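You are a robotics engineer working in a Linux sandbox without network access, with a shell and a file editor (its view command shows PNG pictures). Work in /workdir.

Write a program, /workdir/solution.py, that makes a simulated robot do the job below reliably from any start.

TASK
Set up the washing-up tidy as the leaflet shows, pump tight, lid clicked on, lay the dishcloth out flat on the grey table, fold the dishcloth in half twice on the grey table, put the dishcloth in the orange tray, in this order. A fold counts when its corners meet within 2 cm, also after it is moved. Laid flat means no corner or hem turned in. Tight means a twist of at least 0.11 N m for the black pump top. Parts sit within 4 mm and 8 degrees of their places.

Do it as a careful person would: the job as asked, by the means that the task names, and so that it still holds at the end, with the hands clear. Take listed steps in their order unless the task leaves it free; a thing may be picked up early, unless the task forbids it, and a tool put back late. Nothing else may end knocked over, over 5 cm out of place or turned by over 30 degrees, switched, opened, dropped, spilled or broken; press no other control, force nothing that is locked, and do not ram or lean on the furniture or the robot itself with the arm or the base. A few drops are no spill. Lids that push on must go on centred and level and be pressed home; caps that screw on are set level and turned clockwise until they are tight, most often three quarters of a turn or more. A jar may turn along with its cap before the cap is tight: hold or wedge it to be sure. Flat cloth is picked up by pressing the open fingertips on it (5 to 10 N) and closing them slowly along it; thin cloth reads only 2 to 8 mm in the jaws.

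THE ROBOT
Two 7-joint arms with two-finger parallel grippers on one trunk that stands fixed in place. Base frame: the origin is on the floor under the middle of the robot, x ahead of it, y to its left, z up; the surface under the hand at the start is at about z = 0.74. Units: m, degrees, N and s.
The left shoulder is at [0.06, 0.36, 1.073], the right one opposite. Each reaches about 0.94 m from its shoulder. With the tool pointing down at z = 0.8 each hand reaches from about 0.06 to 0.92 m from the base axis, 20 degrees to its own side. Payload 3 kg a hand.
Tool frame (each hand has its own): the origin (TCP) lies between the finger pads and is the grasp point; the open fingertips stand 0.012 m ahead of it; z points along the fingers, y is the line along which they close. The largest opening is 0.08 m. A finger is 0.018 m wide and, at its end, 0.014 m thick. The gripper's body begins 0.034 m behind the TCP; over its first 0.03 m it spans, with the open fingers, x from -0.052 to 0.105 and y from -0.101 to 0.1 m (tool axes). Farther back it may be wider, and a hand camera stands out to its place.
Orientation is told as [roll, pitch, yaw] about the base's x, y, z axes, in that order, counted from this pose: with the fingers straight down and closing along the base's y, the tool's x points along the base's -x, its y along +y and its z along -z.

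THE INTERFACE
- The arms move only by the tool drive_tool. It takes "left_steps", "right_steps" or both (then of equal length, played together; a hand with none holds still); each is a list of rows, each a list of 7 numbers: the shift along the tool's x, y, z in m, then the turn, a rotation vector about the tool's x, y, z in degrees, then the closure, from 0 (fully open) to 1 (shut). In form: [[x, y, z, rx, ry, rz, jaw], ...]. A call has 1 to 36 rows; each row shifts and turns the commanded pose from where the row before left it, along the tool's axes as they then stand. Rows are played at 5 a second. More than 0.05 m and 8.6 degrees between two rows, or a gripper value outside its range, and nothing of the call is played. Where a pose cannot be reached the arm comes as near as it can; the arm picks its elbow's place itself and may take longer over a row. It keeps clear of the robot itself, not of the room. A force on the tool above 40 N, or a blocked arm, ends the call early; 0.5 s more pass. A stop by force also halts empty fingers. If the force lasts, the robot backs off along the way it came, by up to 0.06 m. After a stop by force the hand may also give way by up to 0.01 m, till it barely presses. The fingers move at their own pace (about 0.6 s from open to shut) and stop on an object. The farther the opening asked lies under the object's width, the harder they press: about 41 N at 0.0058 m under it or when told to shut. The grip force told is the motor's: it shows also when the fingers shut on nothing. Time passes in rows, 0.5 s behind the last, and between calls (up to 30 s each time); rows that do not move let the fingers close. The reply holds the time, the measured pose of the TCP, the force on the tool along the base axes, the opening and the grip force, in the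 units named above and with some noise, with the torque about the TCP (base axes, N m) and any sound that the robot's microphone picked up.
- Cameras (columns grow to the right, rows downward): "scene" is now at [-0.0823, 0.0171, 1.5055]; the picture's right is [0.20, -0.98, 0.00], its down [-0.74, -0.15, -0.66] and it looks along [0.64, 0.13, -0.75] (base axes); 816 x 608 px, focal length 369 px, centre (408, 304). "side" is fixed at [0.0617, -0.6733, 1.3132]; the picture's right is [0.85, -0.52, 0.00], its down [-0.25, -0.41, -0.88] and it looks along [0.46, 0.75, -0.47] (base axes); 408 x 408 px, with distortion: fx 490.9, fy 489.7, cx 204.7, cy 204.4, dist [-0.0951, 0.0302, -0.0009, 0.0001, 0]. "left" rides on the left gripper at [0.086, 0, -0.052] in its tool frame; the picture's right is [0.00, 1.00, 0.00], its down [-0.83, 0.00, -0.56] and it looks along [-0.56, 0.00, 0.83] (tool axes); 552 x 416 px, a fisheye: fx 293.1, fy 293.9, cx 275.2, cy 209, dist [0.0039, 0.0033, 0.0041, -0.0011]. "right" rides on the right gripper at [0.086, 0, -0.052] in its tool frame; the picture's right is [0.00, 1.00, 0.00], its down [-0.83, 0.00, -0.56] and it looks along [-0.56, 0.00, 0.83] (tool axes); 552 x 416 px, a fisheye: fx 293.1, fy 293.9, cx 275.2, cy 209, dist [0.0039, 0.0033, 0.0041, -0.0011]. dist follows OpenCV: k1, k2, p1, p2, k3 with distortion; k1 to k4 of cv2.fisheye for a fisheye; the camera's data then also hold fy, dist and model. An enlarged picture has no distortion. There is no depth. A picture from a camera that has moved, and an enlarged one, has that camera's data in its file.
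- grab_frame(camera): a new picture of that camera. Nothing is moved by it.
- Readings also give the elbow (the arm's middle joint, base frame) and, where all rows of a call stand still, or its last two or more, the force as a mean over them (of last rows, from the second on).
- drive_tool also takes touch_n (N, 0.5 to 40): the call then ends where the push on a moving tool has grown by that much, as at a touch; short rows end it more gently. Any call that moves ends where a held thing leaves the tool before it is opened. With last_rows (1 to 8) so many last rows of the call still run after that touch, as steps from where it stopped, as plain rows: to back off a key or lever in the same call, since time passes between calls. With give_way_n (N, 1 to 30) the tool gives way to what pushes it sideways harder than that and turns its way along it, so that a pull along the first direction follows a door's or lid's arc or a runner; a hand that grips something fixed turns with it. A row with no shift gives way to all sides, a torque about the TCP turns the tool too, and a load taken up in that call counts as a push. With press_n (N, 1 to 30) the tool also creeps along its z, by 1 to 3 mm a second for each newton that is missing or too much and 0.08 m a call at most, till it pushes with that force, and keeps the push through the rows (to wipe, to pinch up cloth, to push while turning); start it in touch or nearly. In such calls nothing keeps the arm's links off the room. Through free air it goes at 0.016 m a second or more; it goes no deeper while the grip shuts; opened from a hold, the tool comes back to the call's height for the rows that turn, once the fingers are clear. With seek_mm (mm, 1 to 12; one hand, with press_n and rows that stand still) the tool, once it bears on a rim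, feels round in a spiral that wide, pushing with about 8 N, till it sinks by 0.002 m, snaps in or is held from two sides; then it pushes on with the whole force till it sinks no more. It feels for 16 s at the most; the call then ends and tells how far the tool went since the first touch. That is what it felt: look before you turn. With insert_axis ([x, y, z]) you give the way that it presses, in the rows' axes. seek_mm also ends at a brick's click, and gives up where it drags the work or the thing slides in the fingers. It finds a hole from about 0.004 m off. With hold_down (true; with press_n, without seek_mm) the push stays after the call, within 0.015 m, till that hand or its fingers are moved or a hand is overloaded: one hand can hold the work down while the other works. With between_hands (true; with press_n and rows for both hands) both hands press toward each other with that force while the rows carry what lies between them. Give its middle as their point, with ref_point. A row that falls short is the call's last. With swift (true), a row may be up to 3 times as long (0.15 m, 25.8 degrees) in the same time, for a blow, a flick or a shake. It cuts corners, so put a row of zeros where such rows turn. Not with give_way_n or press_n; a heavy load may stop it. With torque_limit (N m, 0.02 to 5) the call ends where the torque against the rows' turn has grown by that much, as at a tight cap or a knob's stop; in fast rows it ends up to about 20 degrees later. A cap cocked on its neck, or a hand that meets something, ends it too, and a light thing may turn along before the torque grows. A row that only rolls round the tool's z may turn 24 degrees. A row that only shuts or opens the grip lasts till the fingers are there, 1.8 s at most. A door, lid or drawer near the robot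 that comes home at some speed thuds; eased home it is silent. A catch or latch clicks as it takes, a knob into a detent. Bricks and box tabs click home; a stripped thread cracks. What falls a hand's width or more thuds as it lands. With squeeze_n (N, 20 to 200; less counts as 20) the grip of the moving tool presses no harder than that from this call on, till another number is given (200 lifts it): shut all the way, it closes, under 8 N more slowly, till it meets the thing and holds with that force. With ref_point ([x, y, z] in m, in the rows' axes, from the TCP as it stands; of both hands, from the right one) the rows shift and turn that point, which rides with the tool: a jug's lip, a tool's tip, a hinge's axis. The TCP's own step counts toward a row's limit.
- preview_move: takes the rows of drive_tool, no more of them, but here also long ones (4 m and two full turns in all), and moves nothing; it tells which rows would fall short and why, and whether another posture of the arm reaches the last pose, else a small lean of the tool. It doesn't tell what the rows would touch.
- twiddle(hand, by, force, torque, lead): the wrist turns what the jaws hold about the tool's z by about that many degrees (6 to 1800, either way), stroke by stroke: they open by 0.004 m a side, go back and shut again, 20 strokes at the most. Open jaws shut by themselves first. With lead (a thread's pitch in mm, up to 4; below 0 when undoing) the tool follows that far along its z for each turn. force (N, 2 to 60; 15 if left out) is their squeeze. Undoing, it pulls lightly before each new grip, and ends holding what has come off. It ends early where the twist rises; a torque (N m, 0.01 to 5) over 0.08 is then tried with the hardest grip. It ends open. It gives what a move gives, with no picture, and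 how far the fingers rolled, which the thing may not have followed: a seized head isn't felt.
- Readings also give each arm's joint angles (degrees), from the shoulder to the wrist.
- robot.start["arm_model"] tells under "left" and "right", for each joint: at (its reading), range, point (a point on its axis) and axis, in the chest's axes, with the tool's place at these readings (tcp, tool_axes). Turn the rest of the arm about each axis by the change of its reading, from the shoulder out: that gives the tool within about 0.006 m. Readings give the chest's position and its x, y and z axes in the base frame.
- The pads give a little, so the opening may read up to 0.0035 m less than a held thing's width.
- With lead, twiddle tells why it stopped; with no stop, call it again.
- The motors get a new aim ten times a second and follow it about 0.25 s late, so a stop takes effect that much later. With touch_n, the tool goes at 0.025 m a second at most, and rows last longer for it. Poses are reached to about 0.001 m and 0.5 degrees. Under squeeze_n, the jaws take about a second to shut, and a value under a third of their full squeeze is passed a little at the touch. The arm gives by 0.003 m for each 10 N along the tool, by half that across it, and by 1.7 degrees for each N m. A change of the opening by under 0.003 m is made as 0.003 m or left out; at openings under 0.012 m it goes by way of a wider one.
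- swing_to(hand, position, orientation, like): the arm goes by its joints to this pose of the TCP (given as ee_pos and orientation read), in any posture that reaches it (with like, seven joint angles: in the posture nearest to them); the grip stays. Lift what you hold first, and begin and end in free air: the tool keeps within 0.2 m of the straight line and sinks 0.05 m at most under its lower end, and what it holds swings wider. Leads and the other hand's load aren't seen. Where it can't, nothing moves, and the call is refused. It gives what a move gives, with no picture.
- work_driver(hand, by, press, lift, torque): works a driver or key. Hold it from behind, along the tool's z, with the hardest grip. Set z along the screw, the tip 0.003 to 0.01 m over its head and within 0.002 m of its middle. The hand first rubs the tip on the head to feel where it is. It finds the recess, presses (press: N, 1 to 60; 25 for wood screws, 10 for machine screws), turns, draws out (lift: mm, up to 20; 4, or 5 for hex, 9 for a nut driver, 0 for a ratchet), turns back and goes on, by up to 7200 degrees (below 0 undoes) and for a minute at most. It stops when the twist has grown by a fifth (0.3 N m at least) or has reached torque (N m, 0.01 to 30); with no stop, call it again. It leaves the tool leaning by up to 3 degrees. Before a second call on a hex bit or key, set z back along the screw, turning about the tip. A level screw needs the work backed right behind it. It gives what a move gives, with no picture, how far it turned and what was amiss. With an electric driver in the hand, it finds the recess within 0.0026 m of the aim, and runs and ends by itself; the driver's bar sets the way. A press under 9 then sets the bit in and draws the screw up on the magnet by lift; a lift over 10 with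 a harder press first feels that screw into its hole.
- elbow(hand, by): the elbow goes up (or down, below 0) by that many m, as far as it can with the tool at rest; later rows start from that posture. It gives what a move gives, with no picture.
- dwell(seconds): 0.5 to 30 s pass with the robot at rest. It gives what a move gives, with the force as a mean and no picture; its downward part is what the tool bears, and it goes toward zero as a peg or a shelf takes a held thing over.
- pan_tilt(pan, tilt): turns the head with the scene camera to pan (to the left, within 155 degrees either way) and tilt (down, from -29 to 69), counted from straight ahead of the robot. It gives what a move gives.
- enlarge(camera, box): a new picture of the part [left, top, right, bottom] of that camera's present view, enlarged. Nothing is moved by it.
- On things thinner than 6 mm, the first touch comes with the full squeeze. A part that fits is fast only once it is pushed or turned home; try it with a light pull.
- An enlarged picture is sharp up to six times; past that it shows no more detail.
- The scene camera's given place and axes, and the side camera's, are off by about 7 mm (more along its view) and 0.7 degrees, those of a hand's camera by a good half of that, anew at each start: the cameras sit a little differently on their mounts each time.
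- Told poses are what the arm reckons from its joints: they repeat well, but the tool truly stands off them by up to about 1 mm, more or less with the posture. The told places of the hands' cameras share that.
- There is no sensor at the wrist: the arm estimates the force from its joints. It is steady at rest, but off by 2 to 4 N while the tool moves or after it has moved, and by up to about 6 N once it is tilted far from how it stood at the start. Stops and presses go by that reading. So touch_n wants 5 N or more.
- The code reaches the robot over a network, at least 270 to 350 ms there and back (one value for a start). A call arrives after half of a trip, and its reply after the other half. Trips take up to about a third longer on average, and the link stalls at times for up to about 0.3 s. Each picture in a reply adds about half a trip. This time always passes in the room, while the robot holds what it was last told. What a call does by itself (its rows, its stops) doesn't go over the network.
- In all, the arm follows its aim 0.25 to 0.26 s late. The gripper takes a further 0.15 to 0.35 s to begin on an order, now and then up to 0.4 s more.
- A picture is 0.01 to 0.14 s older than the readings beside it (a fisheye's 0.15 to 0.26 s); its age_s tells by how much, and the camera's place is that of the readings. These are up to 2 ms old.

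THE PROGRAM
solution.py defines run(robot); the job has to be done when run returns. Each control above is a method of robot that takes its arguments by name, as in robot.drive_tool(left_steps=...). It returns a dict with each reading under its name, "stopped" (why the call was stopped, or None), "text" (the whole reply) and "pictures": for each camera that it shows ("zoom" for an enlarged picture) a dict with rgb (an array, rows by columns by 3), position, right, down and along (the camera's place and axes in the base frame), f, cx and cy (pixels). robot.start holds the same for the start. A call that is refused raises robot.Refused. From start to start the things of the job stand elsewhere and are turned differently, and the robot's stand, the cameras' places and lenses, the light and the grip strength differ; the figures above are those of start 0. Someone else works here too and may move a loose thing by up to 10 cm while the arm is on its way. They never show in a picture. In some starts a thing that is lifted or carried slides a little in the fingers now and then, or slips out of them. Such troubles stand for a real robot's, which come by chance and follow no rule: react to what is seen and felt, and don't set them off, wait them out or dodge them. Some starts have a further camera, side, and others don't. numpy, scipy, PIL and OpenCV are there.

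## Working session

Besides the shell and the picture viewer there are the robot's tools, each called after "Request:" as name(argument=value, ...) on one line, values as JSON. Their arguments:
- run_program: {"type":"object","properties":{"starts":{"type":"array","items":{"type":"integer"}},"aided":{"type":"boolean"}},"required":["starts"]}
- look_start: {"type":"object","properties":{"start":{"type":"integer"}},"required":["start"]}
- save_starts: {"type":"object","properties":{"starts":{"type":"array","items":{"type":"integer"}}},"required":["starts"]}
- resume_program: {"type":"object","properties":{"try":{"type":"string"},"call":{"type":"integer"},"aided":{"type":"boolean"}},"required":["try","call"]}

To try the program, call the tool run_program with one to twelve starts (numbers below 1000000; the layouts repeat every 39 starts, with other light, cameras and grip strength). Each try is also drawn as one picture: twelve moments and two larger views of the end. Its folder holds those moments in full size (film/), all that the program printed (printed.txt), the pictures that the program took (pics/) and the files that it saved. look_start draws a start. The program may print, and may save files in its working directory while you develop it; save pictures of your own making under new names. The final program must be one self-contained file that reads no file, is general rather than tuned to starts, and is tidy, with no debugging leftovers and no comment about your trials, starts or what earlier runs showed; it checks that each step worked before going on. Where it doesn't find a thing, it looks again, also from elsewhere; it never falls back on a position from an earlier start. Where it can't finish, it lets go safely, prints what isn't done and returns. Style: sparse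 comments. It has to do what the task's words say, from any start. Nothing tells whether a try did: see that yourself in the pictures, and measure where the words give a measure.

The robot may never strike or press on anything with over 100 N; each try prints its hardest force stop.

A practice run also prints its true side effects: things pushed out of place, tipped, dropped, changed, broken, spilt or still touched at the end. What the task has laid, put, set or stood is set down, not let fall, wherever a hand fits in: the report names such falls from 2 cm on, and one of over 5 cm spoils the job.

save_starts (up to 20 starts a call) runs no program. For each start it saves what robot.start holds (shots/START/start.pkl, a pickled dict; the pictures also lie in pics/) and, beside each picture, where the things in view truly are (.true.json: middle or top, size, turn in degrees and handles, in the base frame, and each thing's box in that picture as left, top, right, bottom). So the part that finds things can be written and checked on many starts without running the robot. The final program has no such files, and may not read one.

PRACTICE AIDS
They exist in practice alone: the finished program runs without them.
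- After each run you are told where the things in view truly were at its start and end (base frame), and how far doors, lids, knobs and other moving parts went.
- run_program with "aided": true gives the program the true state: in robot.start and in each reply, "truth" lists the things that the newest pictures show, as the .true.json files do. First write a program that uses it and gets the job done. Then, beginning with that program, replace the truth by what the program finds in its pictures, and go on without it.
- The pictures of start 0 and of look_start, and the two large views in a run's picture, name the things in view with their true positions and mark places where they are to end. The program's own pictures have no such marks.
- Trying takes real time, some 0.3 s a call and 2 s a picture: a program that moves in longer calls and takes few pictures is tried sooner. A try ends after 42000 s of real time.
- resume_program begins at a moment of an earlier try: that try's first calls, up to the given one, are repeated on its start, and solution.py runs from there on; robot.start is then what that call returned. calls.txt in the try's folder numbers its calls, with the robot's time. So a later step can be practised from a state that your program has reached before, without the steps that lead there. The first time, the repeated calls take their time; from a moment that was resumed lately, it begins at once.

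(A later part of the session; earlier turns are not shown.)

```bash
cd /workdir; cat dev/cl4.py
```

```text
# A way to take the cloth: the place down from the held hem and along it, the closing direction, the opening, where the cloth leaves the jaws,
# the hand's shift as the jaws open, and how far the way into the cloth is turned from straight down it.
Nip = namedtuple('Nip', 'down along angle opening foot shift bias')
NIPS = {'bis': Nip(0.014, 0.014, 45, 0.036, (0.027, 0.027), 0.022, 45),
        'cross': Nip(0.022, 0.022, -45, 0.046, (0.022, 0.03), 0, 45),
        'hem': Nip(0.02, 0, 90, 0.056, (0.02, 0.08), 0.028, 0)}
Pinch = namedtuple('Pinch', 'pos inward opening slack', defaults=[0])
Hold = namedtuple('Hold', 'station flip skew lean end_lean')


def cloth_truth(say=None):
    c = _LOG['truth']['dishcloth']
    if say is not None: log('CLOTH', say, c['own_corners'], c['lies_open'], c['top_z'])
    return np.array(c['own_corners']), c['lies_open']


def spins(v):
    return spin(v.reshape(-1, 3)).reshape(v.shape + (3,))


def cloth_axes(hand, style, pos, inward, share=1):
    """Closing along `inward`, leaning about that line; off the table, the tool also leans to keep the wrist in easy reach."""
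    flip, skew, lean, end_lean = np.asarray(style, float).T
    inward, lean = np.broadcast_arrays(inward + (1 - share) * skew, lean + share * (end_lean - lean))
    axes = spins(lean[..., None] * heading(inward)) @ spins((inward + flip)[..., None] * UP) @ tool_axes(0)
    wrist = pos - 0.207 * axes[..., 2] - hand.chain.points[0]
    height = pos[..., 2] - TABLE
    excess = (np.clip(norm(wrist) - 0.755, 0, 0.1) * np.clip((height - 0.04) / 0.06, 0, 1)
              - np.clip(0.29 - norm(wrist[..., :2]), 0, 0.1) * np.clip((height - 0.025) / 0.035, 0, 1))
    return spins(300 * excess[..., None] * unit(np.cross(wrist, UP))) @ axes


class Laundry:
    def __init__(self, body, room):
        self.body, self.room = body, room
        self.hands = body.left, body.right
        self.n = 0
        self.middle = room.wall - 0.459
        self.lane = self.middle - 0.16
        self.near = max(room.front + 0.025, 0.34)
        self.centre = vec(self.near + 0.165, self.lane, TABLE)
        self.holds = {}
        self.offset = np.zeros(3)

    def solids(self):
        return self.room.solids('cloth', *self.ignored)
    ignored = ()

    def park(self, hand):
        pos = vec(0.4, self.lane + 0.36 * hand.side, 1.08)
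        if norm(hand.pos - pos) > 0.03:
            options = [(pos, tool_axes(yaw), abs(yaw) / 50, None) for yaw in (0, -20, 20)]
            hand.swing(hand.stations(options, self.solids(), hand.gap, 0.0), self.solids())

    def look(self, hand):
        self.body.call('grab_frame', camera=hand.name)

    def scene(self, tag):
        self.body.call('enlarge', camera='scene', box=[300, 190, 620, 430])
        C, op = cloth_truth(tag)
        o = (self.hands[0].pos + self.hands[1].pos) / 2
        log('STATE', tag, op, ' '.join('(%4.0f %4.0f %4.0f)' % tuple(q) for q in 1000 * (C - at_height(o, o[2] if 'hang' in tag else TABLE + .001))))
        return C, op

    def view(self, hand, centre, distance, leans=(0, 10, 20), yaws=np.arange(-180, 180, 15.0)):
        self.park(hand.other)
        hand.swing(hand.stations(viewpoints(centre, distance, leans, yaws), self.room.solids(), hand.gap, 0.0), self.room.solids())
        return View(self.body.call('enlarge', camera=hand.name, box=[110, 0, 440, 295])['pictures']['zoom'])

    def survey(self, tag, centre=None, distance=0.45):
        centre = self.centre if centre is None else centre
        view = self.view(self.body.right, centre, distance)
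        C, op = cloth_truth(tag)
        outline = Outline(view, centre)
        outline.corners = [outline.corner(t) for t in outline.tips()] if tag.startswith('pass') else []
        near = [C[c.number] - c.pos for c in outline.corners if c.misfit < 0.14 and norm((C[c.number] - c.pos)[:2]) < 0.012 and C[c.number, 2] < TABLE + 0.005]
        if near: self.offset = at_height(np.median(near, 0), 0)
        log('   offset', self.offset, len(near))
        im = outline.image[..., ::-1].astype(np.uint8).copy(); self.n += 1
        px = lambda p: (int((outline.grid[0, 0, 1] - p[1]) * 1000), int((outline.grid[0, 0, 0] - p[0]) * 1000))
        for i, c in enumerate(C - self.offset): cv2.circle(im, px(c), 2, (0, 0, 255), -1); cv2.putText(im, str(i), px(c), 0, 0.5, (0, 255, 255))
        cv2.putText(im, '%s %.2f' % (tag, op), (85, 110), 0, 0.7, (0, 255, 255), 2)
        cv2.imwrite('top%02d.png' % self.n, im[70:530, 70:530])
        return outline

    def tray_grips(self, pose):
        ahead = max((s * pose.axes[:, 1] for s in (1, -1)), key=lambda a: a[0])
        return at_height(pose.pos - 0.1185 * ahead, TABLE + 0.02), bearing(ahead)

    def slide_tray(self, goal):
        hand, room = self.body.right, self.room
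        rim, yaw = self.tray_grips(room.things['tray'])
        end, end_yaw = self.tray_grips(goal)
        hand.set_gap(0.03)
        options = [(rim, tool_axes(yaw + turn, pitch), abs(pitch) / 10, None) for turn in (-90, 90) for pitch in (0, -15, 15)]
        stations = hand.stations(options, room.solids('cloth', 'tray'), 0.03, 0.07)
        corner = vec(min(rim[0], end[0]), (end if end[0] > rim[0] else rim)[1], rim[2])
        way = np.vstack([np.linspace(rim, corner, 4), np.linspace(corner, end, 10)])
        turned = np.r_[np.linspace(0, 1, 4), np.ones(10)] if end[0] > rim[0] else np.r_[np.zeros(4), np.linspace(0, 1, 10)]
        axes = spins(turned[:, None, None] * (end_yaw - yaw) * UP) @ np.array([s.axes for s in stations])
        q, fine = hand.chain.follow(np.array([s.q for s in stations]), np.broadcast_to(way[:, None], axes.shape[:-1]), axes)
        extra = 20 * ~fine.all(0) + np.maximum(15 - hand.chain.leeway(q).min(0), 0) / 5 + crowding(clearance(room.solids('cloth', 'tray')[1:], hand.hull(q)).min(0))
        stations = sorted((s._replace(cost=s.cost + e) for s, e in zip(stations, extra)), key=lambda s: s.cost); log('   tray cost %.1f' % stations[0].cost)
        station = hand.swing(stations, room.solids('cloth'))
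        hand.move(station.pos, touch_n=8)
        hand.set_gap(0)
        axes = spin((end_yaw - yaw) * UP) @ station.axes
        self.duet({hand: [(corner, axes if end[0] > rim[0] else station.axes), (end, axes)]}, step=0.025, turn=4, check=False)
        hand.set_gap(0.03)
        hand.move(hand.pos + 0.1 * UP)
        room.things['tray'] = goal

    def finger(self, pos, yaws):
        """Brings the shut fingertips of the better placed hand to just over a point."""
        low = at_height(pos, TABLE + 0.021)
        options = [(low, tool_axes(yaw), 0, None) for yaw in yaws]
        found = [(s[0].cost + 3 * hand.side * (self.lane - pos[1]), hand.side, s) for hand in self.hands for s in [hand.stations(options, self.solids(), 0.0, 0.08, alone=True)] if s]
        if not found: raise Trouble('the cloth cannot be reached')
        _, side, stations = min(found, key=lambda f: f[0])
        hand = self.hands[side < 0]
        self.park(hand.other)
        hand.set_gap(0)
        hand.swing(stations, self.solids())
        hand.move(at_height(pos, TABLE + 0.03))
        return hand

    def tug(self, pos, shift):
        hand = self.finger(pos, bearing(shift) + np.array([0, 180, 30, -30, 150, -150]))
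        self.bear({hand: pos}, 4)
        hand.move(hand.aim.pos + shift, step=0.008)
        self.rise([hand])

    def sweep(self, pos, inward, variant):
        at = lambda s, z: at_height(pos + (s + 0.009) * heading(inward), TABLE + 0.012 + z)
        hand = self.finger(at(0.05, 0), [inward, inward + 180])
        way = [(0.05, 0.004), (0.034, 0.004), (0.02, 0.012), (0.008, 0.012), (-0.008, 0.007)] if variant else [(0.05, 0.004), (0.02, 0.004), (0.006, 0.006), (-0.008, 0.006)]
        self.duet({hand: [(at(*p), None) for p in way]}, step=0.005, check=False)
        self.bear({hand: hand.aim.pos}, 5)
        self.rise([hand])

    def plan(self, pinches, courses):
        """Postures from which the hands can pinch and then follow their courses of (position, closing direction, share)."""
        solids, plans = self.solids(), []
        for hand, pinch in pinches.items():
            low = at_height(pinch.pos, TABLE + 0.021)
            styles = lattice([-90, 90], np.linspace(-pinch.slack, pinch.slack, 5 if pinch.slack else 1), [0, -15, 15, -30, 30], [0])
            options = [(low, axes, abs(style[1]) / 20 + abs(style[2]) / 15, tuple(style[:3])) for style, axes in zip(styles, cloth_axes(hand, styles, low, pinch.inward, 0))]
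            stations = hand.stations(options, solids, pinch.opening, 0.07, alone=True, keep=len(options))
            stations = [s for i, s in enumerate(stations) if sum(s.tag == t.tag for t in stations[:i]) < 2]
            holds = [Hold(s, *s.tag, lean) for s in stations for lean in (0, -15, 15, -30, 30) if abs(lean - s.tag[2]) <= (30 if pinch.slack else 15)]
            if not holds:
                return 99, None
            pos, *rest = (np.array(column)[:, None] for column in zip((low, pinch.inward, 0), *courses[hand]))
            axes = cloth_axes(hand, [h[1:] for h in holds], pos, *rest)
            q, fine = hand.chain.follow(np.array([h.station.q for h in holds]), np.broadcast_to(pos, axes.shape[:-1]), axes)
            cost = (np.array([h.station.cost + (abs(h.end_lean) + abs(h.end_lean - h.lean)) / 30 for h in holds])
                    + np.maximum(20 - hand.chain.leeway(q).min(0), 0) / 10 + np.maximum(50 - q[..., 3].min(0), 0) / 6
                    + 20 * (1 - fine.mean(0)) + 20 * ~fine.all(0))
            order = np.argsort(cost)
            keep = [i for n, i in enumerate(order) if sum(holds[i][1:4] == holds[j][1:4] for j in order[:n]) < (1 if pinch.slack else 4)][:36]
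            hulls = hand.hull(q[np.r_[0:len(q) - 1:2, -1]][:, keep])
            room = clearance(solids[1:], hulls).min(0)
            plans.append(([holds[i] for i in keep], cost[keep] + crowding(room / 2) + 20 * (room < 0.003), hulls))
        (firsts, first_cost, first_hulls), (seconds, second_cost, second_hulls) = plans
        apart = np.array([separation(first_hulls[:, i, None], second_hulls).min(0) for i in range(len(firsts))])
        cost = first_cost[:, None] + second_cost + crowding(apart / 2) + 40 * (apart < 0.004)
        i, j = np.unravel_index(cost.argmin(), cost.shape)
        return cost[i, j], dict(zip(pinches, (firsts[i], seconds[j])))

    def pinch(self, pinches, holds, force=7):
        """The hands hover, go down and pinch; returns those that hold cloth."""
        self.holds = holds
        self.body.play({h: [(h.aim.pos, h.aim.axes, 1 - p.opening / OPEN)] for h, p in pinches.items()})
        middle = np.mean([p.pos for p in pinches.values()], 0)
        for hand in sorted(pinches, key=lambda h: h.side):
            if hand.side < 0: self.park(hand.other)
            station = holds[hand].station
            aside = station.above + 0.04 * unit(at_height(station.pos - middle, 0)) + 0.02 * UP
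            q = hand.chain.approach(station.q, aside, station.axes, 5)
            if norm(hand.chain.pose(q)[0] - aside) < 0.001 and q[3] > 30:
                station = station._replace(above=aside, q=q)
            hand.swing([station], self.solids())
            p = pinches[hand]; log('   pinch', hand.name, p.pos, 'dir %.0f' % p.inward, np.array(holds[hand][1:]), 'yaw %.0f' % (bearing(-station.axes[:, 0])), np.round(hand.q))
        self.duet({h: [(s.above, s.axes), (at_height(s.pos, TABLE + 0.034 + self.thick), s.axes), (at_height(s.pos, TABLE + 0.026 + self.thick), s.axes)] for h, (s, *_) in holds.items()}, step=0.025)
        if force: self.bear({h: s.pos for h, (s, *_) in holds.items()}, force)
        else: self.duet({h: [(at_height(s.pos, TABLE + 0.0135 + self.thick + 0.009 * norm(h.axes[:2, 2])), s.axes)] for h, (s, *_) in holds.items()}, step=0.005)
        self.body.play({h: [(h.aim.pos, h.aim.axes, 1 - (0.014 + share * (p.opening - 0.014)) * (share > 0) / OPEN) for share in np.linspace(1, 0, 9)[1:]] for h, p in pinches.items()})
        if any(h.gap > 0.012 for h in holds):
            self.body.play({h: h.path(count=2) for h in holds})
        log('   HELD', [(h.name[0], h.gap) for h in holds])
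        return [h for h in holds if h.gap > 0.0012]
    thick = 0

    def bear(self, places, force):
        """Sets the fingertips down at these places till each hand bears on the table with about that force."""
        rest = {h: h.force[2] for h in places}
        heights = {h: TABLE + 0.0135 + 0.009 * norm(h.axes[:2, 2]) + self.thick - GIVE * force * 0.7 for h in places}
        for attempt in range(4):
            count = max(len(h.path(at_height(p, heights[h]), count=1 if attempt else 4)) for h, p in places.items())
            ways = {h: h.path(at_height(p, heights[h]), count=count) for h, p in places.items()}
            self.body.play({h: way + way[-1:] for h, way in ways.items()})
            missing = {h: force - (h.force[2] - rest[h] + (h.pos[2] - heights[h]) / GIVE) / 2 for h in places}
            log('   bear', [(round(h.force[2] - rest[h], 1), round((h.pos[2] - heights[h]) / GIVE, 1)) for h in places])
            if max(np.abs(list(missing.values()))) < 0.3 * force + 0.5:
                break
            heights = {h: heights[h] - GIVE * missing[h] for h in places}

    def follow(self, courses, **options):
        return self.duet({h: [(p, cloth_axes(h, self.holds[h][1:], p, *rest)) for p, *rest in course]
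                          for h, course in courses.items()}, **options)

    def duet(self, ways, step=0.03, turn=7.0, check=True, **options):
        paths = {hand: [] for hand in ways}
        for goals in zip(*ways.values()):
            starts = {hand: paths[hand][-1] if paths[hand] else hand.aim for hand in ways}
            count = max(len(hand.path(*goal, step, turn, start=starts[hand])) for hand, goal in zip(ways, goals))
            for hand, goal in zip(ways, goals):
                paths[hand] += hand.path(*goal, step, turn, count, starts[hand])
        Q = {}
        if check:
            S = {}
            for hand, poses in paths.items():
                q, fine = hand.chain.follow(hand.q, np.array([p[0] for p in poses]), np.array([p[1] for p in poses]))
                S[hand] = hand.spheres(q); Q[hand] = q[-1]
                room = clearance(self.solids()[1:], S[hand]).min()
                if not fine.all() or room < 0.005: log('   WARN', hand.name, 'fine %.2f' % fine.mean(), 'room %.3f' % room, np.round(q[-1]))
            if len(S) == 2:
                gap = min(clearance([cluster(a)], b) for a, b in zip(*S.values()))
                if gap < 0.01: log('   WARN hands %.3f' % gap)
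        reply = self.body.play(paths, **options)
        for h, q in Q.items():
            if np.abs(q - h.q).max() > 6 and not reply['stopped']: log('   DRIFT', h.name, np.round(q), np.round(h.q))
        return reply

    def let_go(self, shifts, openings, pulls=None):
        """Opens by degrees while each hand shifts, so that the finger on the cloth's side stays where it is."""
        shares = np.linspace(0, 1, 6)
        paths = {h: [(h.aim.pos + lagging * shift, h.aim.axes, 1 - max(share * openings[h], 0.014) / OPEN)
                     for lagging, share in zip(shares, [*shares[1:], 1])] for h, shift in shifts.items()}
        if pulls:
            for h, path in paths.items():
                path += [(path[-1][0] + s * pulls[h], *path[-1][1:]) for s in np.linspace(0, 1, 5)]
        self.body.play(paths)

    def rise(self, hands):
        middle = np.mean([h.aim.pos for h in hands], 0)
        self.duet({h: [(at_height(h.aim.pos, max(h.aim.pos[2] + 0.02, TABLE + 0.06)), None),
                       (at_height(h.aim.pos + 0.02 * unit(h.aim.pos - middle), max(h.aim.pos[2] + 0.04, TABLE + 0.11)), None)] for h in hands}, check=False)

    def give_up(self, pinches):
        self.let_go({h: np.zeros(3) for h in pinches}, {h: p.opening for h, p in pinches.items()}); self.rise(list(pinches))

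    def laying(self, drop, low, y, mode):
        """Way of the hands that lays down what hangs `drop` below them."""
        front, near = self.room.front, self.near
        if mode == 'edge':
            back, end, sunk = front - (0.06 if front > 0.28 else 0.04), near + drop + 0.005, np.clip(0.4 * drop, 0.065, 0.12)
            profile = [(back, drop + 0.06), (back, sunk), (front + 0.03, sunk - 0.005), (end - 0.04, low + 0.015), (end, low)]
        elif mode == 'ramp':
            back, end = near - 0.05, near + drop + 0.05
            profile = [(back, drop + 0.06), (back, drop + 0.035), (back + 0.12, drop - 0.025), (end - 0.03, low + 0.015), (end, low)]
        else:
            back, end = min(front + 0.44, 0.81, near + drop + 0.13), near + 0.02
            profile = [(back, drop + 0.06), (back, drop + 0.025), (back - 0.07, drop - 0.02), (end + 0.04, low + 0.03), (end, low)]
        corners = np.array([vec(x, y, TABLE + h) for x, h in profile])
        return [corners[0]] + [p for a, b in zip(corners, corners[1:]) for p in np.linspace(a, b, 2 + int(norm(b - a) / 0.09))[1:]]

    def shake(self):
        shifts = [0.07, -0.07] * 3 + [0, 0, 0]
        self.body.play({h: [(h.aim.pos + vec(s, 0, 0), h.aim.axes, h.jaw) for s in shifts] for h in self.hands}, swift=True)

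    def plan_spread(self, tips, nips, centre, edge, slack):
        left, right = self.hands
        across = at_height(tips[0].pos - tips[1].pos, 0)
        swing = wrap(90 - bearing(across))
        if abs(swing) > 115:
            return 99, None
        away = (centre - tips[0].pos) @ np.cross(across, UP) < 0
        nips, pinches, senses = dict(zip(self.hands, nips)), {}, {}
        for hand, tip in zip(self.hands, tips):
            nip, senses[hand] = nips[hand], hand.side * (1 if away else -1)
            down = tip.inward - nip.bias * senses[hand]
            pinches[hand] = Pinch(tip.pos + nip.down * heading(down) + nip.along * heading(down + 90 * senses[hand]), down + senses[hand] * nip.angle, nip.opening, slack)
        across = pinches[left].pos - pinches[right].pos
        middle, span = at_height(pinches[right].pos + across / 2, TABLE + 0.1), norm(across)
        way = self.laying(sum(CLOTH) - edge - 0.022, 0.036, self.lane, 'edge' if away else 'toward')
        top = vec(np.clip(middle[0] - 0.1 * away, self.near + 0.08, 0.62), self.lane, 1.11)
        closing, lifts, courses = {}, {}, {}
        for hand, pinch in pinches.items():
            turn = swing + wrap(180 * away + senses[hand] * nips[hand].angle - pinch.inward - swing)
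            closing[hand] = pinch.inward + turn
            arm = hand.side * unit(across) / 2
            lifts[hand] = [(middle - 0.03 * UP + arm * max(0.92 * span, 0.19), pinch.inward, 0)] + [
                (middle + s * (top - middle) + spin(s * wrap(90 - bearing(across)) * UP) @ arm * max(0.92 * span, 0.205), pinch.inward + s * turn, s) for s in np.linspace(0, 1, 9)[1:]]
            out = vec(0, hand.side * (edge - sum(n.foot[1] for n in nips.values())) / 2, 0)
            courses[hand] = lifts[hand] + [(p + out, closing[hand], 1) for p in [top, *way, at_height(way[-1] + nips[hand].shift * heading(180 * (not away)), TABLE + 0.02)]]
        cost, holds = self.plan(pinches, courses)
        return cost + 4 * (not away), (pinches, holds, lifts, top, closing, away, nips, edge)

    def spread(self, plan, shaking):
        left, right = self.hands
        pinches, holds, lifts, top, closing, away, nips, edge = plan
        if len(self.pinch(pinches, holds, 8)) < 2:
            return self.give_up(pinches)
        if norm(left.pos - right.pos) < 0.19:
            self.duet({h: [(h.pos + 0.015 * UP, None)] for h in pinches}, check=False)
            if self.follow({h: lift[:1] for h, lift in lifts.items()}, step=0.005, touch_n=7)['stopped']:
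                log('   TOO SHORT'); return self.give_up(pinches)
        else:
            self.follow({h: lift[:1] for h, lift in lifts.items()})
        self.follow({h: lift[1:] for h, lift in lifts.items()}, step=0.048, turn=8.4)
        if min(left.gap, right.gap) > 0.0008:
            self.duet({h: [(top + vec(0, 0.21 * h.side, 0), None)] for h in pinches}, step=0.0035, touch_n=5, check=False)
        span = norm(left.pos - right.pos)
        log('   SPAN %.3f edge %.3f' % (span, span + sum(n.foot[1] for n in nips.values())), 'away' if away else 'toward')
        ahead = heading(180 * (not away))
        way = self.laying(sum(CLOTH) - edge - 0.022, 0.036, self.lane, 'edge' if away else 'toward')
        bar = lambda points, slack=0.002: {h: [(p + vec(0, (span / 2 - slack) * h.side, 0), closing[h], 1) for p in points] for h in pinches}
        for attempt in range(2):
            self.scene('hang')
            self.follow(bar(way), step=0.03)
            C, op = self.scene('laid')
            far = np.argsort(C @ ahead)[:2]
            if attempt or not shaking or op > 0.93 and abs(norm(C[far[0]] - C[far[1]]) - edge) < 0.012 and C[far, 2].max() < TABLE + 0.012: break
            self.follow(bar([at_height(way[-1] - 0.06 * ahead, TABLE + 0.15), top], 0.008), step=0.045)
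            self.scene('hang0')
            self.shake(); log('   SHAKEN', left.gap, right.gap)
        self.bear({h: h.aim.pos for h in pinches}, 4)
        self.let_go({h: -nips[h].shift * heading(closing[h]) for h in pinches}, {h: nips[h].opening + 0.002 for h in pinches},
                    {h: 0.01 * ahead + vec(0, 0.003 * h.side, 0) for h in pinches})
        self.rise(self.hands)
        return True

    def plan_drape(self, points, opening, way):
        """Pinches across the line through the two points, lifts, turns that line along y and follows the way."""
        plans, middle = [], np.mean(points, 0)
        for first, second in (points, points[::-1]):
            swing = wrap(90 - bearing(first - second))
            if abs(swing) > 115: continue
            high = at_height(middle, way[0][2])
            stops = [(at_height(middle, z), 0) for z in np.linspace(TABLE + 0.045, high[2], 3)[:2]] + [(high + s * (way[0] - high), s) for s in np.linspace(0, 1, 7)] + [(p, 1) for p in way[1:]]
            pinches = {h: Pinch(p, -swing, opening) for h, p in zip(self.hands, (first, second))}
            courses = {h: [(p + spin(s * swing * UP) @ (pinch.pos - middle), (s - 1) * swing, min(n / 8, 1)) for n, (p, s) in enumerate(stops)] for h, pinch in pinches.items()}
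            cost, holds = self.plan(pinches, courses)
            plans.append((cost, pinches, holds, courses))
        log('   drape options', [round(p[0], 1) for p in plans])
        return min(plans, key=lambda p: p[0])

    def drape(self, tag, plan, force, least, shift, again=()):
        cost, pinches, holds, courses = plan
        hands = list(pinches)
        self.pinch(pinches, holds, force)
        if min(h.gap for h in hands) < least:
            self.give_up(pinches); return False
        self.follow({h: c[:9] for h, c in courses.items()}, step=0.03)
        self.scene(tag + ' hang')
        self.follow({h: c[9:] for h, c in courses.items()}, step=0.02)
        self.scene(tag + ' laid')
        half = norm(hands[0].aim.pos - hands[1].aim.pos) / 2
        for name, way in again:
            bar = lambda points: {h: [(p + vec(0, half * h.side, 0), 0, 1) for p in points] for h in hands}
            self.follow(bar([at_height(hands[0].aim.pos / 2 + hands[1].aim.pos / 2 - vec(0.05, 0, 0), way[0][2]), way[0]]), step=0.035)
            if 'shake' in name: self.shake()
            self.follow(bar(way[1:]), step=0.02)
            self.scene(tag + ' laid ' + name)
        for h in hands: self.look(h)
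        self.left_at = [at_height(h.pos, TABLE) for h in hands]
        if shift < 0:
            self.bear({h: h.aim.pos for h in hands}, 4)
        self.let_go({h: vec(abs(shift), 0, 0) for h in hands}, {h: 0.04 if shift < 0 else 0.03 for h in hands})
        self.rise(hands)
        return True


def fake_quad(q, stage): return q


def spread_of(C): return norm(C[:, None] - C).max()


def hem_point(outline, start, toward, reach):
    """The place on the outline `reach` short of the point nearest `toward`, coming from `start`."""
    n = len(outline.edge)
    i, j = (norm((outline.edge - p)[:, :2]).argmin() for p in (start, toward))
    sense = 1 if (j - i) % n < n / 2 else -1
    arc = outline.edge[(i + sense * np.arange((sense * (j - i)) % n + 1)) % n]
    ok = np.flatnonzero((norm(arc - arc[-1]) > reach) & (norm(arc - arc[0]) < 0.225))
    if not len(ok): return None
    p = arc[ok[-1]]
    near = (outline.mask > 0) & (norm(outline.grid - p) < 0.018)
    return Tip(p, bearing(outline.grid[near].mean(0) - p), 0.5)


def gather_views(job, room):
    left, right = job.hands
    parts = np.mean([p.pos for n, p in room.things.items() if n not in ('tray', 'leaflet')], 0); parts[2] = TABLE
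    heap = at_height(room.cloth[:, :3].mean(0), TABLE)
    for hand, centre, distance, leans, yaws in [(left, parts, 0.46, (0, 10), (0, -15, 15)), (left, parts, 0.4, (15, 5, 25), (90, 75, 105, 60)),
                                                (left, heap, 0.35, (20, 10), (-60, -45, -75)), (left, parts, 0.4, (10, 0), (-165, -150, -180, -135)),
                                                (right, heap, 0.35, (20, 10), (60, 45, 75)), (right, heap, 0.35, (10, 0), (165, 150, 180, 135)), (right, heap, 0.35, (10, 0), (-60, -45, -75, -30))]:
        try: job.view(hand, centre, distance, leans, yaws)
        except Trouble as e: log('   no view', hand.name, yaws, e)
```

```bash
cd /workdir; sed -n '/^def run/,$p' dev/cl3.py; echo ------; cat dev/x2.py; echo -----; cat dev/x.py
```

```text
def run(robot):
    body, room = Body(robot), Room()
    eyes = TrueEyes(body, room)
    k = STARTS.index(start_no())
    try:
        job = Laundry(body, room)
        job.park(body.left); job.park(body.right); eyes.look('scene')
        gather_views(job, room)
        home = room.things['tray']
        job.slide_tray(upright((min(room.front + 0.45, 0.825) + 0.12, job.middle - 0.33, TABLE), 90))
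        centre = room.cloth[:, :3].mean(0); room.cloth = np.zeros((0, 4))
        passes, tugs, swept = 0, 0, 0
        for attempt in range(11):
            outline = job.survey('pass%d' % attempt, centre if passes == 0 else None)
            C, op = cloth_truth()
            sheet = Sheet(outline) if op > 0.7 else None
            if sheet and sheet.misfit > 0.26: sheet = None
            off = norm((C - job.offset - sheet.place(CORNERS))[:, :2]) if sheet else np.ones(4)
            z = C[:, 2] - TABLE - 0.001
            log('RESULT pass', passes, op, norm(C - np.roll(C, 1, 0)).round(3), 'z', (z * 1000).round(), *(['off', (off * 1000).round(), 'misfit %.3f' % sheet.misfit, (sheet.missing() * 1e6).round()] if sheet else []))
            raised = [i for i in range(4) if z[i] > 0.0045 and off[i] < 0.045]
            if op >= 0.94 and raised and swept < 2 and (swept == 0 or off[raised].max() > 0.012):
                for i in raised:
                    log('CHOSEN sweep', i, (k + swept) % 2)
                    p = sheet.place(CORNERS[i]); job.sweep(p + job.offset, bearing(sheet.place(CORNERS[i] + 0.04 * heading(45 + 90 * i)[:2]) - p), (k + swept) % 2)
                swept += 1
                continue
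            if op >= 0.975 and off.max() < 0.012 or passes >= 3 and op >= 0.97 and off.max() < 0.02 or passes == 4 or attempt == 10: break
            clean = {}
            for i in range(4):
                near = [c for c in outline.corners if norm((C[i] - job.offset - c.pos)[:2]) < 0.012 and c.misfit < 0.21]
                if sheet and off[i] < 0.012:
                    clean[i] = Tip(at_height(C[i], TABLE), bearing(sheet.place(CORNERS[i] + 0.04 * heading(45 + 90 * i)[:2]) - sheet.place(CORNERS[i])), 0.08)
                elif near and z[i] < 0.014:
                    clean[i] = Tip(at_height(C[i], TABLE), near[0].inward, near[0].misfit)
            log('   clean', {i: round(t.fill, 2) for i, t in clean.items()})
            if passes == 0 and tugs < 2 and (tugs == 0 or 2 not in clean):
                p = at_height(C[2], TABLE)
                near = (outline.mask > 0) & (norm(outline.grid + job.offset - p) < 0.025)
                out = unit(at_height(p - outline.centre, 0)) + (0.7 if k % 2 else 0.3) * unit(at_height(p - C[1], 0))
                log('CHOSEN tug', unit(out).round(2)); tugs += 1
                job.tug(p + 0.016 * unit(at_height(outline.grid[near].mean(0) + job.offset - p, 0)), (0.05 if k % 4 < 2 else 0.075) * unit(out))
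                continue
            pairs = []
            for i in range(4):
                j = (i + 1) % 4; edge = CLOTH[i % 2]; nip = lambda n: 'bis' if n % 2 else 'cross'
                if i in clean and j in clean:
                    pairs.append((3 - 4 * clean[i].fill - 4 * clean[j].fill, [(clean[i], nip(i), i), (clean[j], nip(j), j)], edge))
                for a, b in ((i, j), (j, i)):
                    if a in clean and b not in clean and norm(C[a] - C[b]) > 0.13:
                        for reach in (0.06, 0.03):
                            tip = hem_point(outline, C[a] - job.offset, C[b] - job.offset, reach)
                            if tip and norm(tip.pos - C[a]) > 0.13:
                                pairs.append((2 * norm(tip.pos - C[a]) - 4 * clean[a].fill, [(clean[a], nip(a), a), (tip._replace(pos=tip.pos + job.offset), 'hem', b)], edge)); break
            tips = outline.tips()
            for a in tips:
                for b in tips:
                    if norm(a.pos - b.pos) > 0.16 and a.pos[1] > b.pos[1]:
                        pairs.append((4 * norm(a.pos - b.pos) - 2.5, [(t._replace(pos=t.pos + job.offset), 'hem', None) for t in (a, b)], CLOTH[0]))
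            pairs.sort(key=lambda p: -p[0])
            plans = []
            for score, ends, edge in pairs[:6]:
                for order in (ends, ends[::-1]):
                    cost, plan = job.plan_spread([e[0] for e in order], [NIPS[e[1]] for e in order], outline.centre, edge, 10 if sheet else 25)
                    if plan: log('   option', [e[1:] for e in order], 'score %.2f cost %.1f' % (score, cost))
                    if plan and plan[1]: plans.append((cost - 12 * score, [e[1:] for e in order], plan))
                if plans and score < 1.5 + pairs[0][0] - 2.5 and min(p[0] for p in plans) + 12 * score < 15: break
            if not plans: raise Trouble('no pair')
            _, chosen, plan = min(plans, key=lambda p: p[0])
            log('CHOSEN', chosen, 'away' if plan[5] else 'toward')
            if job.spread(plan, k % 3 != 0): passes += 1; swept = 0
        if op < 0.9: return

        # fold 1
        for attempt in range(2):
            sheet = Sheet(outline)
            points = sheet.place([(0.02, 0.165), (0.255, 0.165)]) + job.offset
            way = lambda mode: job.laying(0.155, 0.022, job.lane, mode)
            if job.drape('f1', job.plan_drape(points, 0.058, way('edge')), 8, 0.0012, 0.016, [(m, way(m)) for m in ('ramp', 'edge')] if k % 4 == 0 else ()): break
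            outline = job.survey('missed')
        else: return
        place = vec(job.near + 0.085, job.lane, TABLE)
        outline = job.survey('fold1', place, distance=0.38); C, op = cloth_truth()
        log('RESULT fold1', (norm(C[:, None] - C) + np.eye(4)).min(1).round(3), op, _LOG['truth']['dishcloth']['top_z'])

        # fold 2
        opening = [0.058, 0.066][k % 2]; force = 8
        y = job.middle - 0.08
        for attempt in range(3):
            quad = fake_quad(outline.quad(), 1) + job.offset
            mids = (quad + np.roll(quad, -1, 0)) / 2
            a, b = mids[mids[:, 0].argmin()], mids[mids[:, 0].argmax()]
            u = unit(b - a)
            job.thick = 0.002
            way = lambda mode: job.laying(0.125, 0.024, y, mode)
            plan = job.plan_drape(np.array([a + 0.018 * u, b - 0.024 * u]), opening, way('edge'))
            again = [[('ramp', way('ramp')), ('edge', way('edge'))], [('edge', way('edge'))], []][k % 3]
            if job.drape('f2', plan, force, 0.0031 if attempt < 2 else 0.001, [0, 0, 0.016][k // 2 % 3], again): break
            outline = job.survey('missed', place, distance=0.38); opening = [0.07, 0.056][attempt % 2]; force = 11
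        else: return
        place = vec(job.near + 0.07, y, TABLE)
        outline = job.survey('fold2', place, distance=0.34); C, op = cloth_truth()
        log('RESULT fold2', '%.3f' % spread_of(C), ((C - C.mean(0))[:, :2] * 1000).round().tolist(), op, _LOG['truth']['dishcloth']['top_z'])

        # carry
        rim, y = max(room.front + 0.02, 0.42), job.middle - 0.275
        job.slide_tray(upright((rim + 0.12, y, TABLE), 90))
        job.thick = 0.005; job.ignored = ('tray',)
        way = [vec(rim + x, y, TABLE + h) for x, h in [(-0.045, 0.17), (-0.045, 0.133), (0.03, 0.13), (0.1, 0.085), (0.15, 0.042), (0.17, 0.028)]]
        for attempt in range(2):
            force, opening = [(0, 0.066), (6, 0.062)][(k + attempt) % 2]
            plan = job.plan_drape(np.array(job.left_at) + vec(0.002, 0, 0), opening, way)
            if job.drape('carry', plan, force, 0.0031 if attempt == 0 else 0.001, [0.016, -0.02][k // 2 % 2]): break
        job.survey('moved', room.things['tray'].pos, distance=0.34); C, op = cloth_truth()
        log('RESULT moved', '%.3f' % spread_of(C), ((C - C.mean(0))[:, :2] * 1000).round().tolist(), op, _LOG['truth']['dishcloth']['top_z'])
        job.slide_tray(home)
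        job.survey('home', room.things['tray'].pos, distance=0.34); C, op = cloth_truth()
        log('RESULT home', '%.3f' % spread_of(C))
    except Trouble as e:
        log('TROUBLE', e); print('TROUBLE', e)


STARTS = [11, 15, 16, 14, 9, 0, 1, 2, 3, 10, 7, 8]
------
Step = namedtuple('Step', 'pos axes gap')


def refined(pos, axes):
    """Paths (first index along them) with poses put in between so that no step is long."""
    more_pos, more_axes = [pos[0]], [axes[0]]
    for i in range(len(pos) - 1):
        shift, turn = pos[i + 1] - pos[i], spin_of(axes[i + 1] @ np.swapaxes(axes[i], -1, -2))
        count = int(np.ceil(max(norm(shift).max() / 0.04, norm(turn).max() / 10)))
        for share in np.arange(1, count + 1) / max(count, 1):
            more_pos.append(pos[i] + share * shift)
            more_axes.append(spin(share * turn) @ axes[i])
    return np.array(more_pos), np.array(more_axes)


def choose(job, candidates, rise=0.07):
    """candidates: {hand: [(cost, [Step], tag)]}; the cheapest courses that the arms can follow together."""
    solids, plans = job.solids(), []
    for hand, courses in candidates.items():
        options = [(steps[0].pos, steps[0].axes, cost, n) for n, (cost, steps, _) in enumerate(courses)]
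        stations = hand.stations(options, solids, courses[0][1][0].gap, rise, alone=True, keep=len(options))
        if not stations: return 99, None
        pos, axes = (np.array([[step[i] for step in courses[s.tag][1]] for s in stations]).swapaxes(0, 1) for i in range(2))
        pos, axes = np.concatenate([[pos[0] + rise / 2 * UP], pos]), np.concatenate([axes[:1], axes])
        pos, axes = refined(pos, axes)
        q, fine = hand.chain.follow(np.array([s.q for s in stations]), pos, axes)
        hulls = hand.hull(q[np.linspace(0, len(q) - 1, 14).astype(int)])
        room = np.minimum(clearance(solids[1:], hand.chain.spheres(q)) / 2, clearance(solids[1:], carried(PALM, pos, axes))).min(0)
        cost = (np.array([s.cost for s in stations]) + np.maximum(20 - hand.chain.leeway(q).min(0), 0) / 10 + np.maximum(50 - q[..., 3].min(0), 0) / 6
                + 20 * (1 - fine.mean(0)) + 20 * ~fine.all(0) + crowding(room) + 20 * (room < 0.002))
        keep = np.argsort(cost)[:24]
        plans.append(([(stations[i], *courses[stations[i].tag][1:]) for i in keep], cost[keep], hulls[:, keep]))
    if len(plans) == 1:
        return plans[0][1][0], dict(zip(candidates, plans[0][0]))
    (firsts, first_cost, first_hulls), (seconds, second_cost, second_hulls) = plans
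    apart = np.array([separation(first_hulls[:, i, None], second_hulls).min(0) for i in range(len(firsts))])
    cost = first_cost[:, None] + second_cost + crowding(apart / 2) + 40 * (apart < 0.004)
    i, j = np.unravel_index(cost.argmin(), cost.shape)
    log('   apart %.3f' % apart[i, j])
    return cost[i, j], dict(zip(candidates, (firsts[i], seconds[j])))


def arrive(job, plan):
    job.body.play({h: [(h.aim.pos, h.aim.axes, 1 - steps[0].gap / OPEN)] for h, (_, steps, _) in plan.items()})
    middle = np.mean([station.pos for station, *_ in plan.values()], 0)
    for n, hand in enumerate(sorted(plan, key=lambda h: h.side)):
        if n == 0: job.park(hand.other)
        station = plan[hand][0]
        aside = station.above + 0.04 * unit(at_height(station.pos - middle, 0)) + 0.02 * UP
        q = hand.chain.approach(station.q, aside, station.axes, 5)
        if len(plan) == 2 and norm(hand.chain.pose(q)[0] - aside) < 0.001 and q[3] > 30:
            station = station._replace(above=aside, q=q)
        hand.swing([station], job.solids())
    job.duet({h: [(s.above, s.axes), (s.pos, s.axes)] for h, (s, *_) in plan.items()}, step=0.025)


def perform(job, plan, first, last, step=0.02, turn=7.0, jaw=0.01, **options):
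    paths = {h: [] for h in plan}
    for goals in zip(*(steps[first:last] for _, steps, _ in plan.values())):
        starts = {h: paths[h][-1] if paths[h] else (*h.aim, h.jaw) for h in plan}
        count = max(max(len(h.path(g.pos, g.axes, step, turn, start=starts[h])), np.ceil(abs(OPEN * (1 - starts[h][2]) - g.gap) / jaw)) for h, g in zip(plan, goals))
        for h, g in zip(plan, goals):
            way = h.path(g.pos, g.axes, step, turn, count, starts[h])
            paths[h] += [(p, a, j) for (p, a, _), j in zip(way, np.linspace(starts[h][2], 1 - g.gap / OPEN, len(way) + 1)[1:])]
    return job.body.play(paths, **options)


def slide(job, start, end, turn, thick, force=4, gap=0.07):
    plans = []
    for hand in job.hands:
        courses = [(0, [Step(at_height(start + s * (end - start), TABLE + 0.028), tool_axes(yaw + s * turn), gap) for s in np.linspace(0, 1, 9)], yaw) for yaw in np.arange(-180, 180, 30.0)]
        plans.append(choose(job, {hand: courses}))
    cost, plan = min(plans, key=lambda p: p[0])
    (hand, (station, steps, yaw)), = plan.items()
    log('   slide', hand.name, yaw, 'cost %.1f' % cost)
    arrive(job, plan)
    job.thick = thick
    job.bear({hand: start}, force)
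    job.duet({hand: [(at_height(s.pos, hand.aim.pos[2]), s.axes) for s in steps[1:]]}, step=0.012, turn=6, check=False)
    hand.move(hand.aim.pos + 0.08 * UP, step=0.02)


def scoop_course(tip, inward, overhang, flip, tilt=35, depth=0.018):
    d = heading(inward)
    axes = tilted(inward, flip, tilt)
    sine, cosine = np.sin(np.radians(tilt)), np.cos(np.radians(tilt))
    lower = lambda s, h, gap: Step(at_height(tip, TABLE + h) + s * d - 0.012 * axes[:, 2] + gap / 2 * (cosine * d + sine * UP), axes, gap)
    under, sunk, rest = depth * sine, min(0.027, 0.078 * sine - 0.014), overhang + 0.004 - depth
    top = (overhang + 0.004 - rest * sine, 0.004 + rest * cosine)
    return [lower(-0.01, 0.025, 0.078), lower(-0.01, -sunk, 0.078), lower(under, -sunk, 0.078), lower(under, -0.012, 0.078), lower(0.6 * under + 0.4 * top[0], 0.002, 0.078),
            lower(*top, 0.06), lower(*top, 0.014), lower(*top, 0)]


def tilted(inward, flip, tilt):
    return spin(tilt * np.cross(heading(inward), UP)) @ tool_axes(inward + flip)


def page_course(tip, inward, overhang, goal, length, flip, lean, tilt=35, depth=0.018, end_tilt=35):
    end_height, short = max(0.028, 0.0011 * end_tilt), depth + 0.007 - 0.012 * np.sin(np.radians(end_tilt))
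    turned = lambda a: tilted(inward, flip, a)
    steps = scoop_course(tip, inward, overhang, flip, tilt, depth)
    tip, goal = at_height(tip, TABLE), at_height(goal, TABLE); span = norm(goal - tip); way = unit(goal - tip)
    for s, h, a in [(-0.72, 0.5, tilt), (-0.35, 0.75, 22), (0, 0.82, 0), (0.35, 0.72, -0.6 * end_tilt), (0.62, 0.48, -end_tilt)]:
        steps.append(Step(tip + (1 + s) * span / 2 * way + h * length / 2 * UP, turned(a), 0))
    end = goal - short * way + end_height * UP
    steps += [Step(end, turned(-end_tilt), 0), Step(end, turned(-end_tilt), 0.014), Step(end, turned(-end_tilt), 0.022),
              Step(end + 0.04 * way + 0.004 * UP, turned(-0.8 * end_tilt), 0.022), Step(end + 0.045 * way + 0.07 * UP, turned(-0.5 * end_tilt), 0.022)]
    return steps


def carry_course(tip, inward, overhang, goal, direction, flip, tilt=35, depth=0.026, end_tilt=35):
    """The held corner ends at goal, with the packet along `direction` from it (the same side up)."""
    steps = scoop_course(tip, inward, overhang, flip, tilt, depth)
    d, e, start = heading(inward), heading(direction), steps[-1].pos
    direction = inward + wrap(direction - inward)
    at = lambda s, h, a, gap=0: Step(at_height(goal + s * e, TABLE + h), tilted(direction, flip, a), gap)
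    steps += [Step(start + 0.04 * d + 0.08 * UP, steps[0].axes, 0), Step(start + 0.13 * d + 0.22 * UP, tilted(inward, flip, 20), 0),
              at(0.21, 0.25, 20), at(0.2, 0.2, 30), at(0.13, 0.14, end_tilt), at(0.07, 0.085, end_tilt), at(0.024, 0.04, end_tilt),
              at(0.024, 0.04, end_tilt, 0.014), at(0.024, 0.042, end_tilt, 0.026), at(-0.02, 0.055, end_tilt, 0.026), at(-0.02, 0.12, end_tilt, 0.026)]
    return steps


def carry(job, tip, tray, sides):
    """sides: the packet's long and short side as vectors from the tip."""
    diagonal = sides[0] + sides[1]
    courses = []
    for sign in (1, -1):
        turn = bearing(sign * tray.axes[:, 1]) - bearing(sides[0])
        new = spin(turn * UP) @ diagonal
        for flip in (-90, 90):
            courses.append((abs(wrap(turn)) / 90, carry_course(tip, bearing(diagonal), job.room.front - tip[0], tray.pos - new / 2, bearing(new), flip), (round(wrap(turn)), flip)))
    job.ignored = ('tray',)
    cost, plan = min((choose(job, {h: courses}, 0.03) for h in job.hands), key=lambda p: p[0])
    print('carry cost %.1f' % cost, plan and {h.name: p[2] for h, p in plan.items()})
    if cost > 19: raise Trouble('no plan')
    hand = list(plan)[0]
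    arrive(job, plan)
    perform(job, plan, 1, 3, step=0.012, touch_n=10); snap(job, hand, 'under'); state(job, 'under')
    perform(job, plan, 3, 6, step=0.005); snap(job, hand, 'raised'); state(job, 'raised')
    perform(job, plan, 6, 8, step=0.006); job.body.play({h: h.path(count=2) for h in plan}); snap(job, hand, 'shut'); state(job, 'shut')
    print('   gaps', [h.gap for h in plan])
    perform(job, plan, 8, 11, step=0.025); state(job, 'hang'); job.scene('hang')
    perform(job, plan, 11, 15, step=0.015); snap(job, hand, 'end'); state(job, 'end')
    perform(job, plan, 15, 19, step=0.012); snap(job, hand, 'free'); return state(job, 'free')


def page(job, tag, tips, goals, length, leans=(0,), **kw):
    """tips, goals: left first"""
    plans = []
    for hands in ([job.hands] if len(tips) == 2 else [(h,) for h in job.hands]):
        plans.append(choose(job, {h: [(abs(lean) / 15 + (35 - et) / 10, page_course(t, 0, job.room.front - t[0], g, length, flip, lean, end_tilt=et, **kw), (flip, lean, et)) for flip in (-90, 90) for lean in leans for et in (35, 25, 15, 5)] for h, t, g in zip(hands, tips, goals)}, 0.03))
    cost, plan = min(plans, key=lambda p: p[0])
    print(tag, plan and [np.round(p[0].q) for p in plan.values()], 'cost %.1f' % cost, plan and {h.name: p[2] for h, p in plan.items()})
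    if cost > 19: raise Trouble('no plan')
    hand = list(plan)[0]
    arrive(job, plan)
    perform(job, plan, 1, 3, step=0.012, touch_n=10); snap(job, hand, 'under'); state(job, 'under')
    perform(job, plan, 3, 6, step=0.005); snap(job, hand, 'raised'); state(job, 'raised')
    perform(job, plan, 6, 8, step=0.006); job.body.play({h: h.path(count=2) for h in plan}); snap(job, hand, 'shut'); state(job, 'shut')
    print('   gaps', [h.gap for h in plan])
    perform(job, plan, 8, 11); snap(job, hand, 'top'); state(job, 'top')
    perform(job, plan, 11, 14, step=0.015); snap(job, hand, 'end'); state(job, 'end')
    perform(job, plan, 14, 18, step=0.012); snap(job, hand, 'free'); return state(job, 'free')
-----
def run(robot):
    body, room, job = setup(robot)
    left, right = job.hands
    job.lane = 0.0
    try:
        C = state(job, 'fold1')
        a, b = (C[0] + C[3]) / 2, (C[1] + C[2]) / 2
        u = unit(at_height(b - a, 0)); v = np.cross(UP, u); v *= -np.sign(v[0])
        centre = (a + b) / 2 + 0.08 * v
        turn = wrap(-bearing(u), 180)
        slide(job, centre, vec(room.front - 0.02 + norm(b - a) / 2, job.lane, TABLE), turn, 0.002)
        C = state(job, 'turned'); v = spin(turn * UP) @ v
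        a, b = sorted([(C[0] + C[3]) / 2, (C[1] + C[2]) / 2], key=lambda p: p[0])
        C = page(job, 'fold2', [a + 0.055 * v], [b + 0.055 * v], 0.275)
        job.survey('fold2', at_height(C.mean(0) + 0.08 * v - vec(0.06, 0, 0), TABLE), 0.34)
        tip = at_height(C.mean(0), TABLE); sides = np.array([0.165 * v, -0.137 * unit(at_height(b - a, 0))])
        turn = wrap(-bearing(sides.sum(0))); new = sides @ spin(turn * UP).T
        slide(job, tip + sides.sum(0) / 2, vec(room.front - 0.032, 0.07, TABLE) + new.sum(0) / 2, turn, 0.005)
        C = state(job, 'corner')
        home = upright((0.556, -0.181, TABLE), -96)
        room.things.setdefault('tray', upright((0.945, -0.189, TABLE), -90))
        job.slide_tray(home)
        C = carry(job, at_height(C.mean(0), TABLE), home, new)
        job.survey('moved', home.pos, 0.34)
    except Trouble as e:
        print('TROUBLE', e)
    print('ended', time.strftime('%H:%M:%S'))
```

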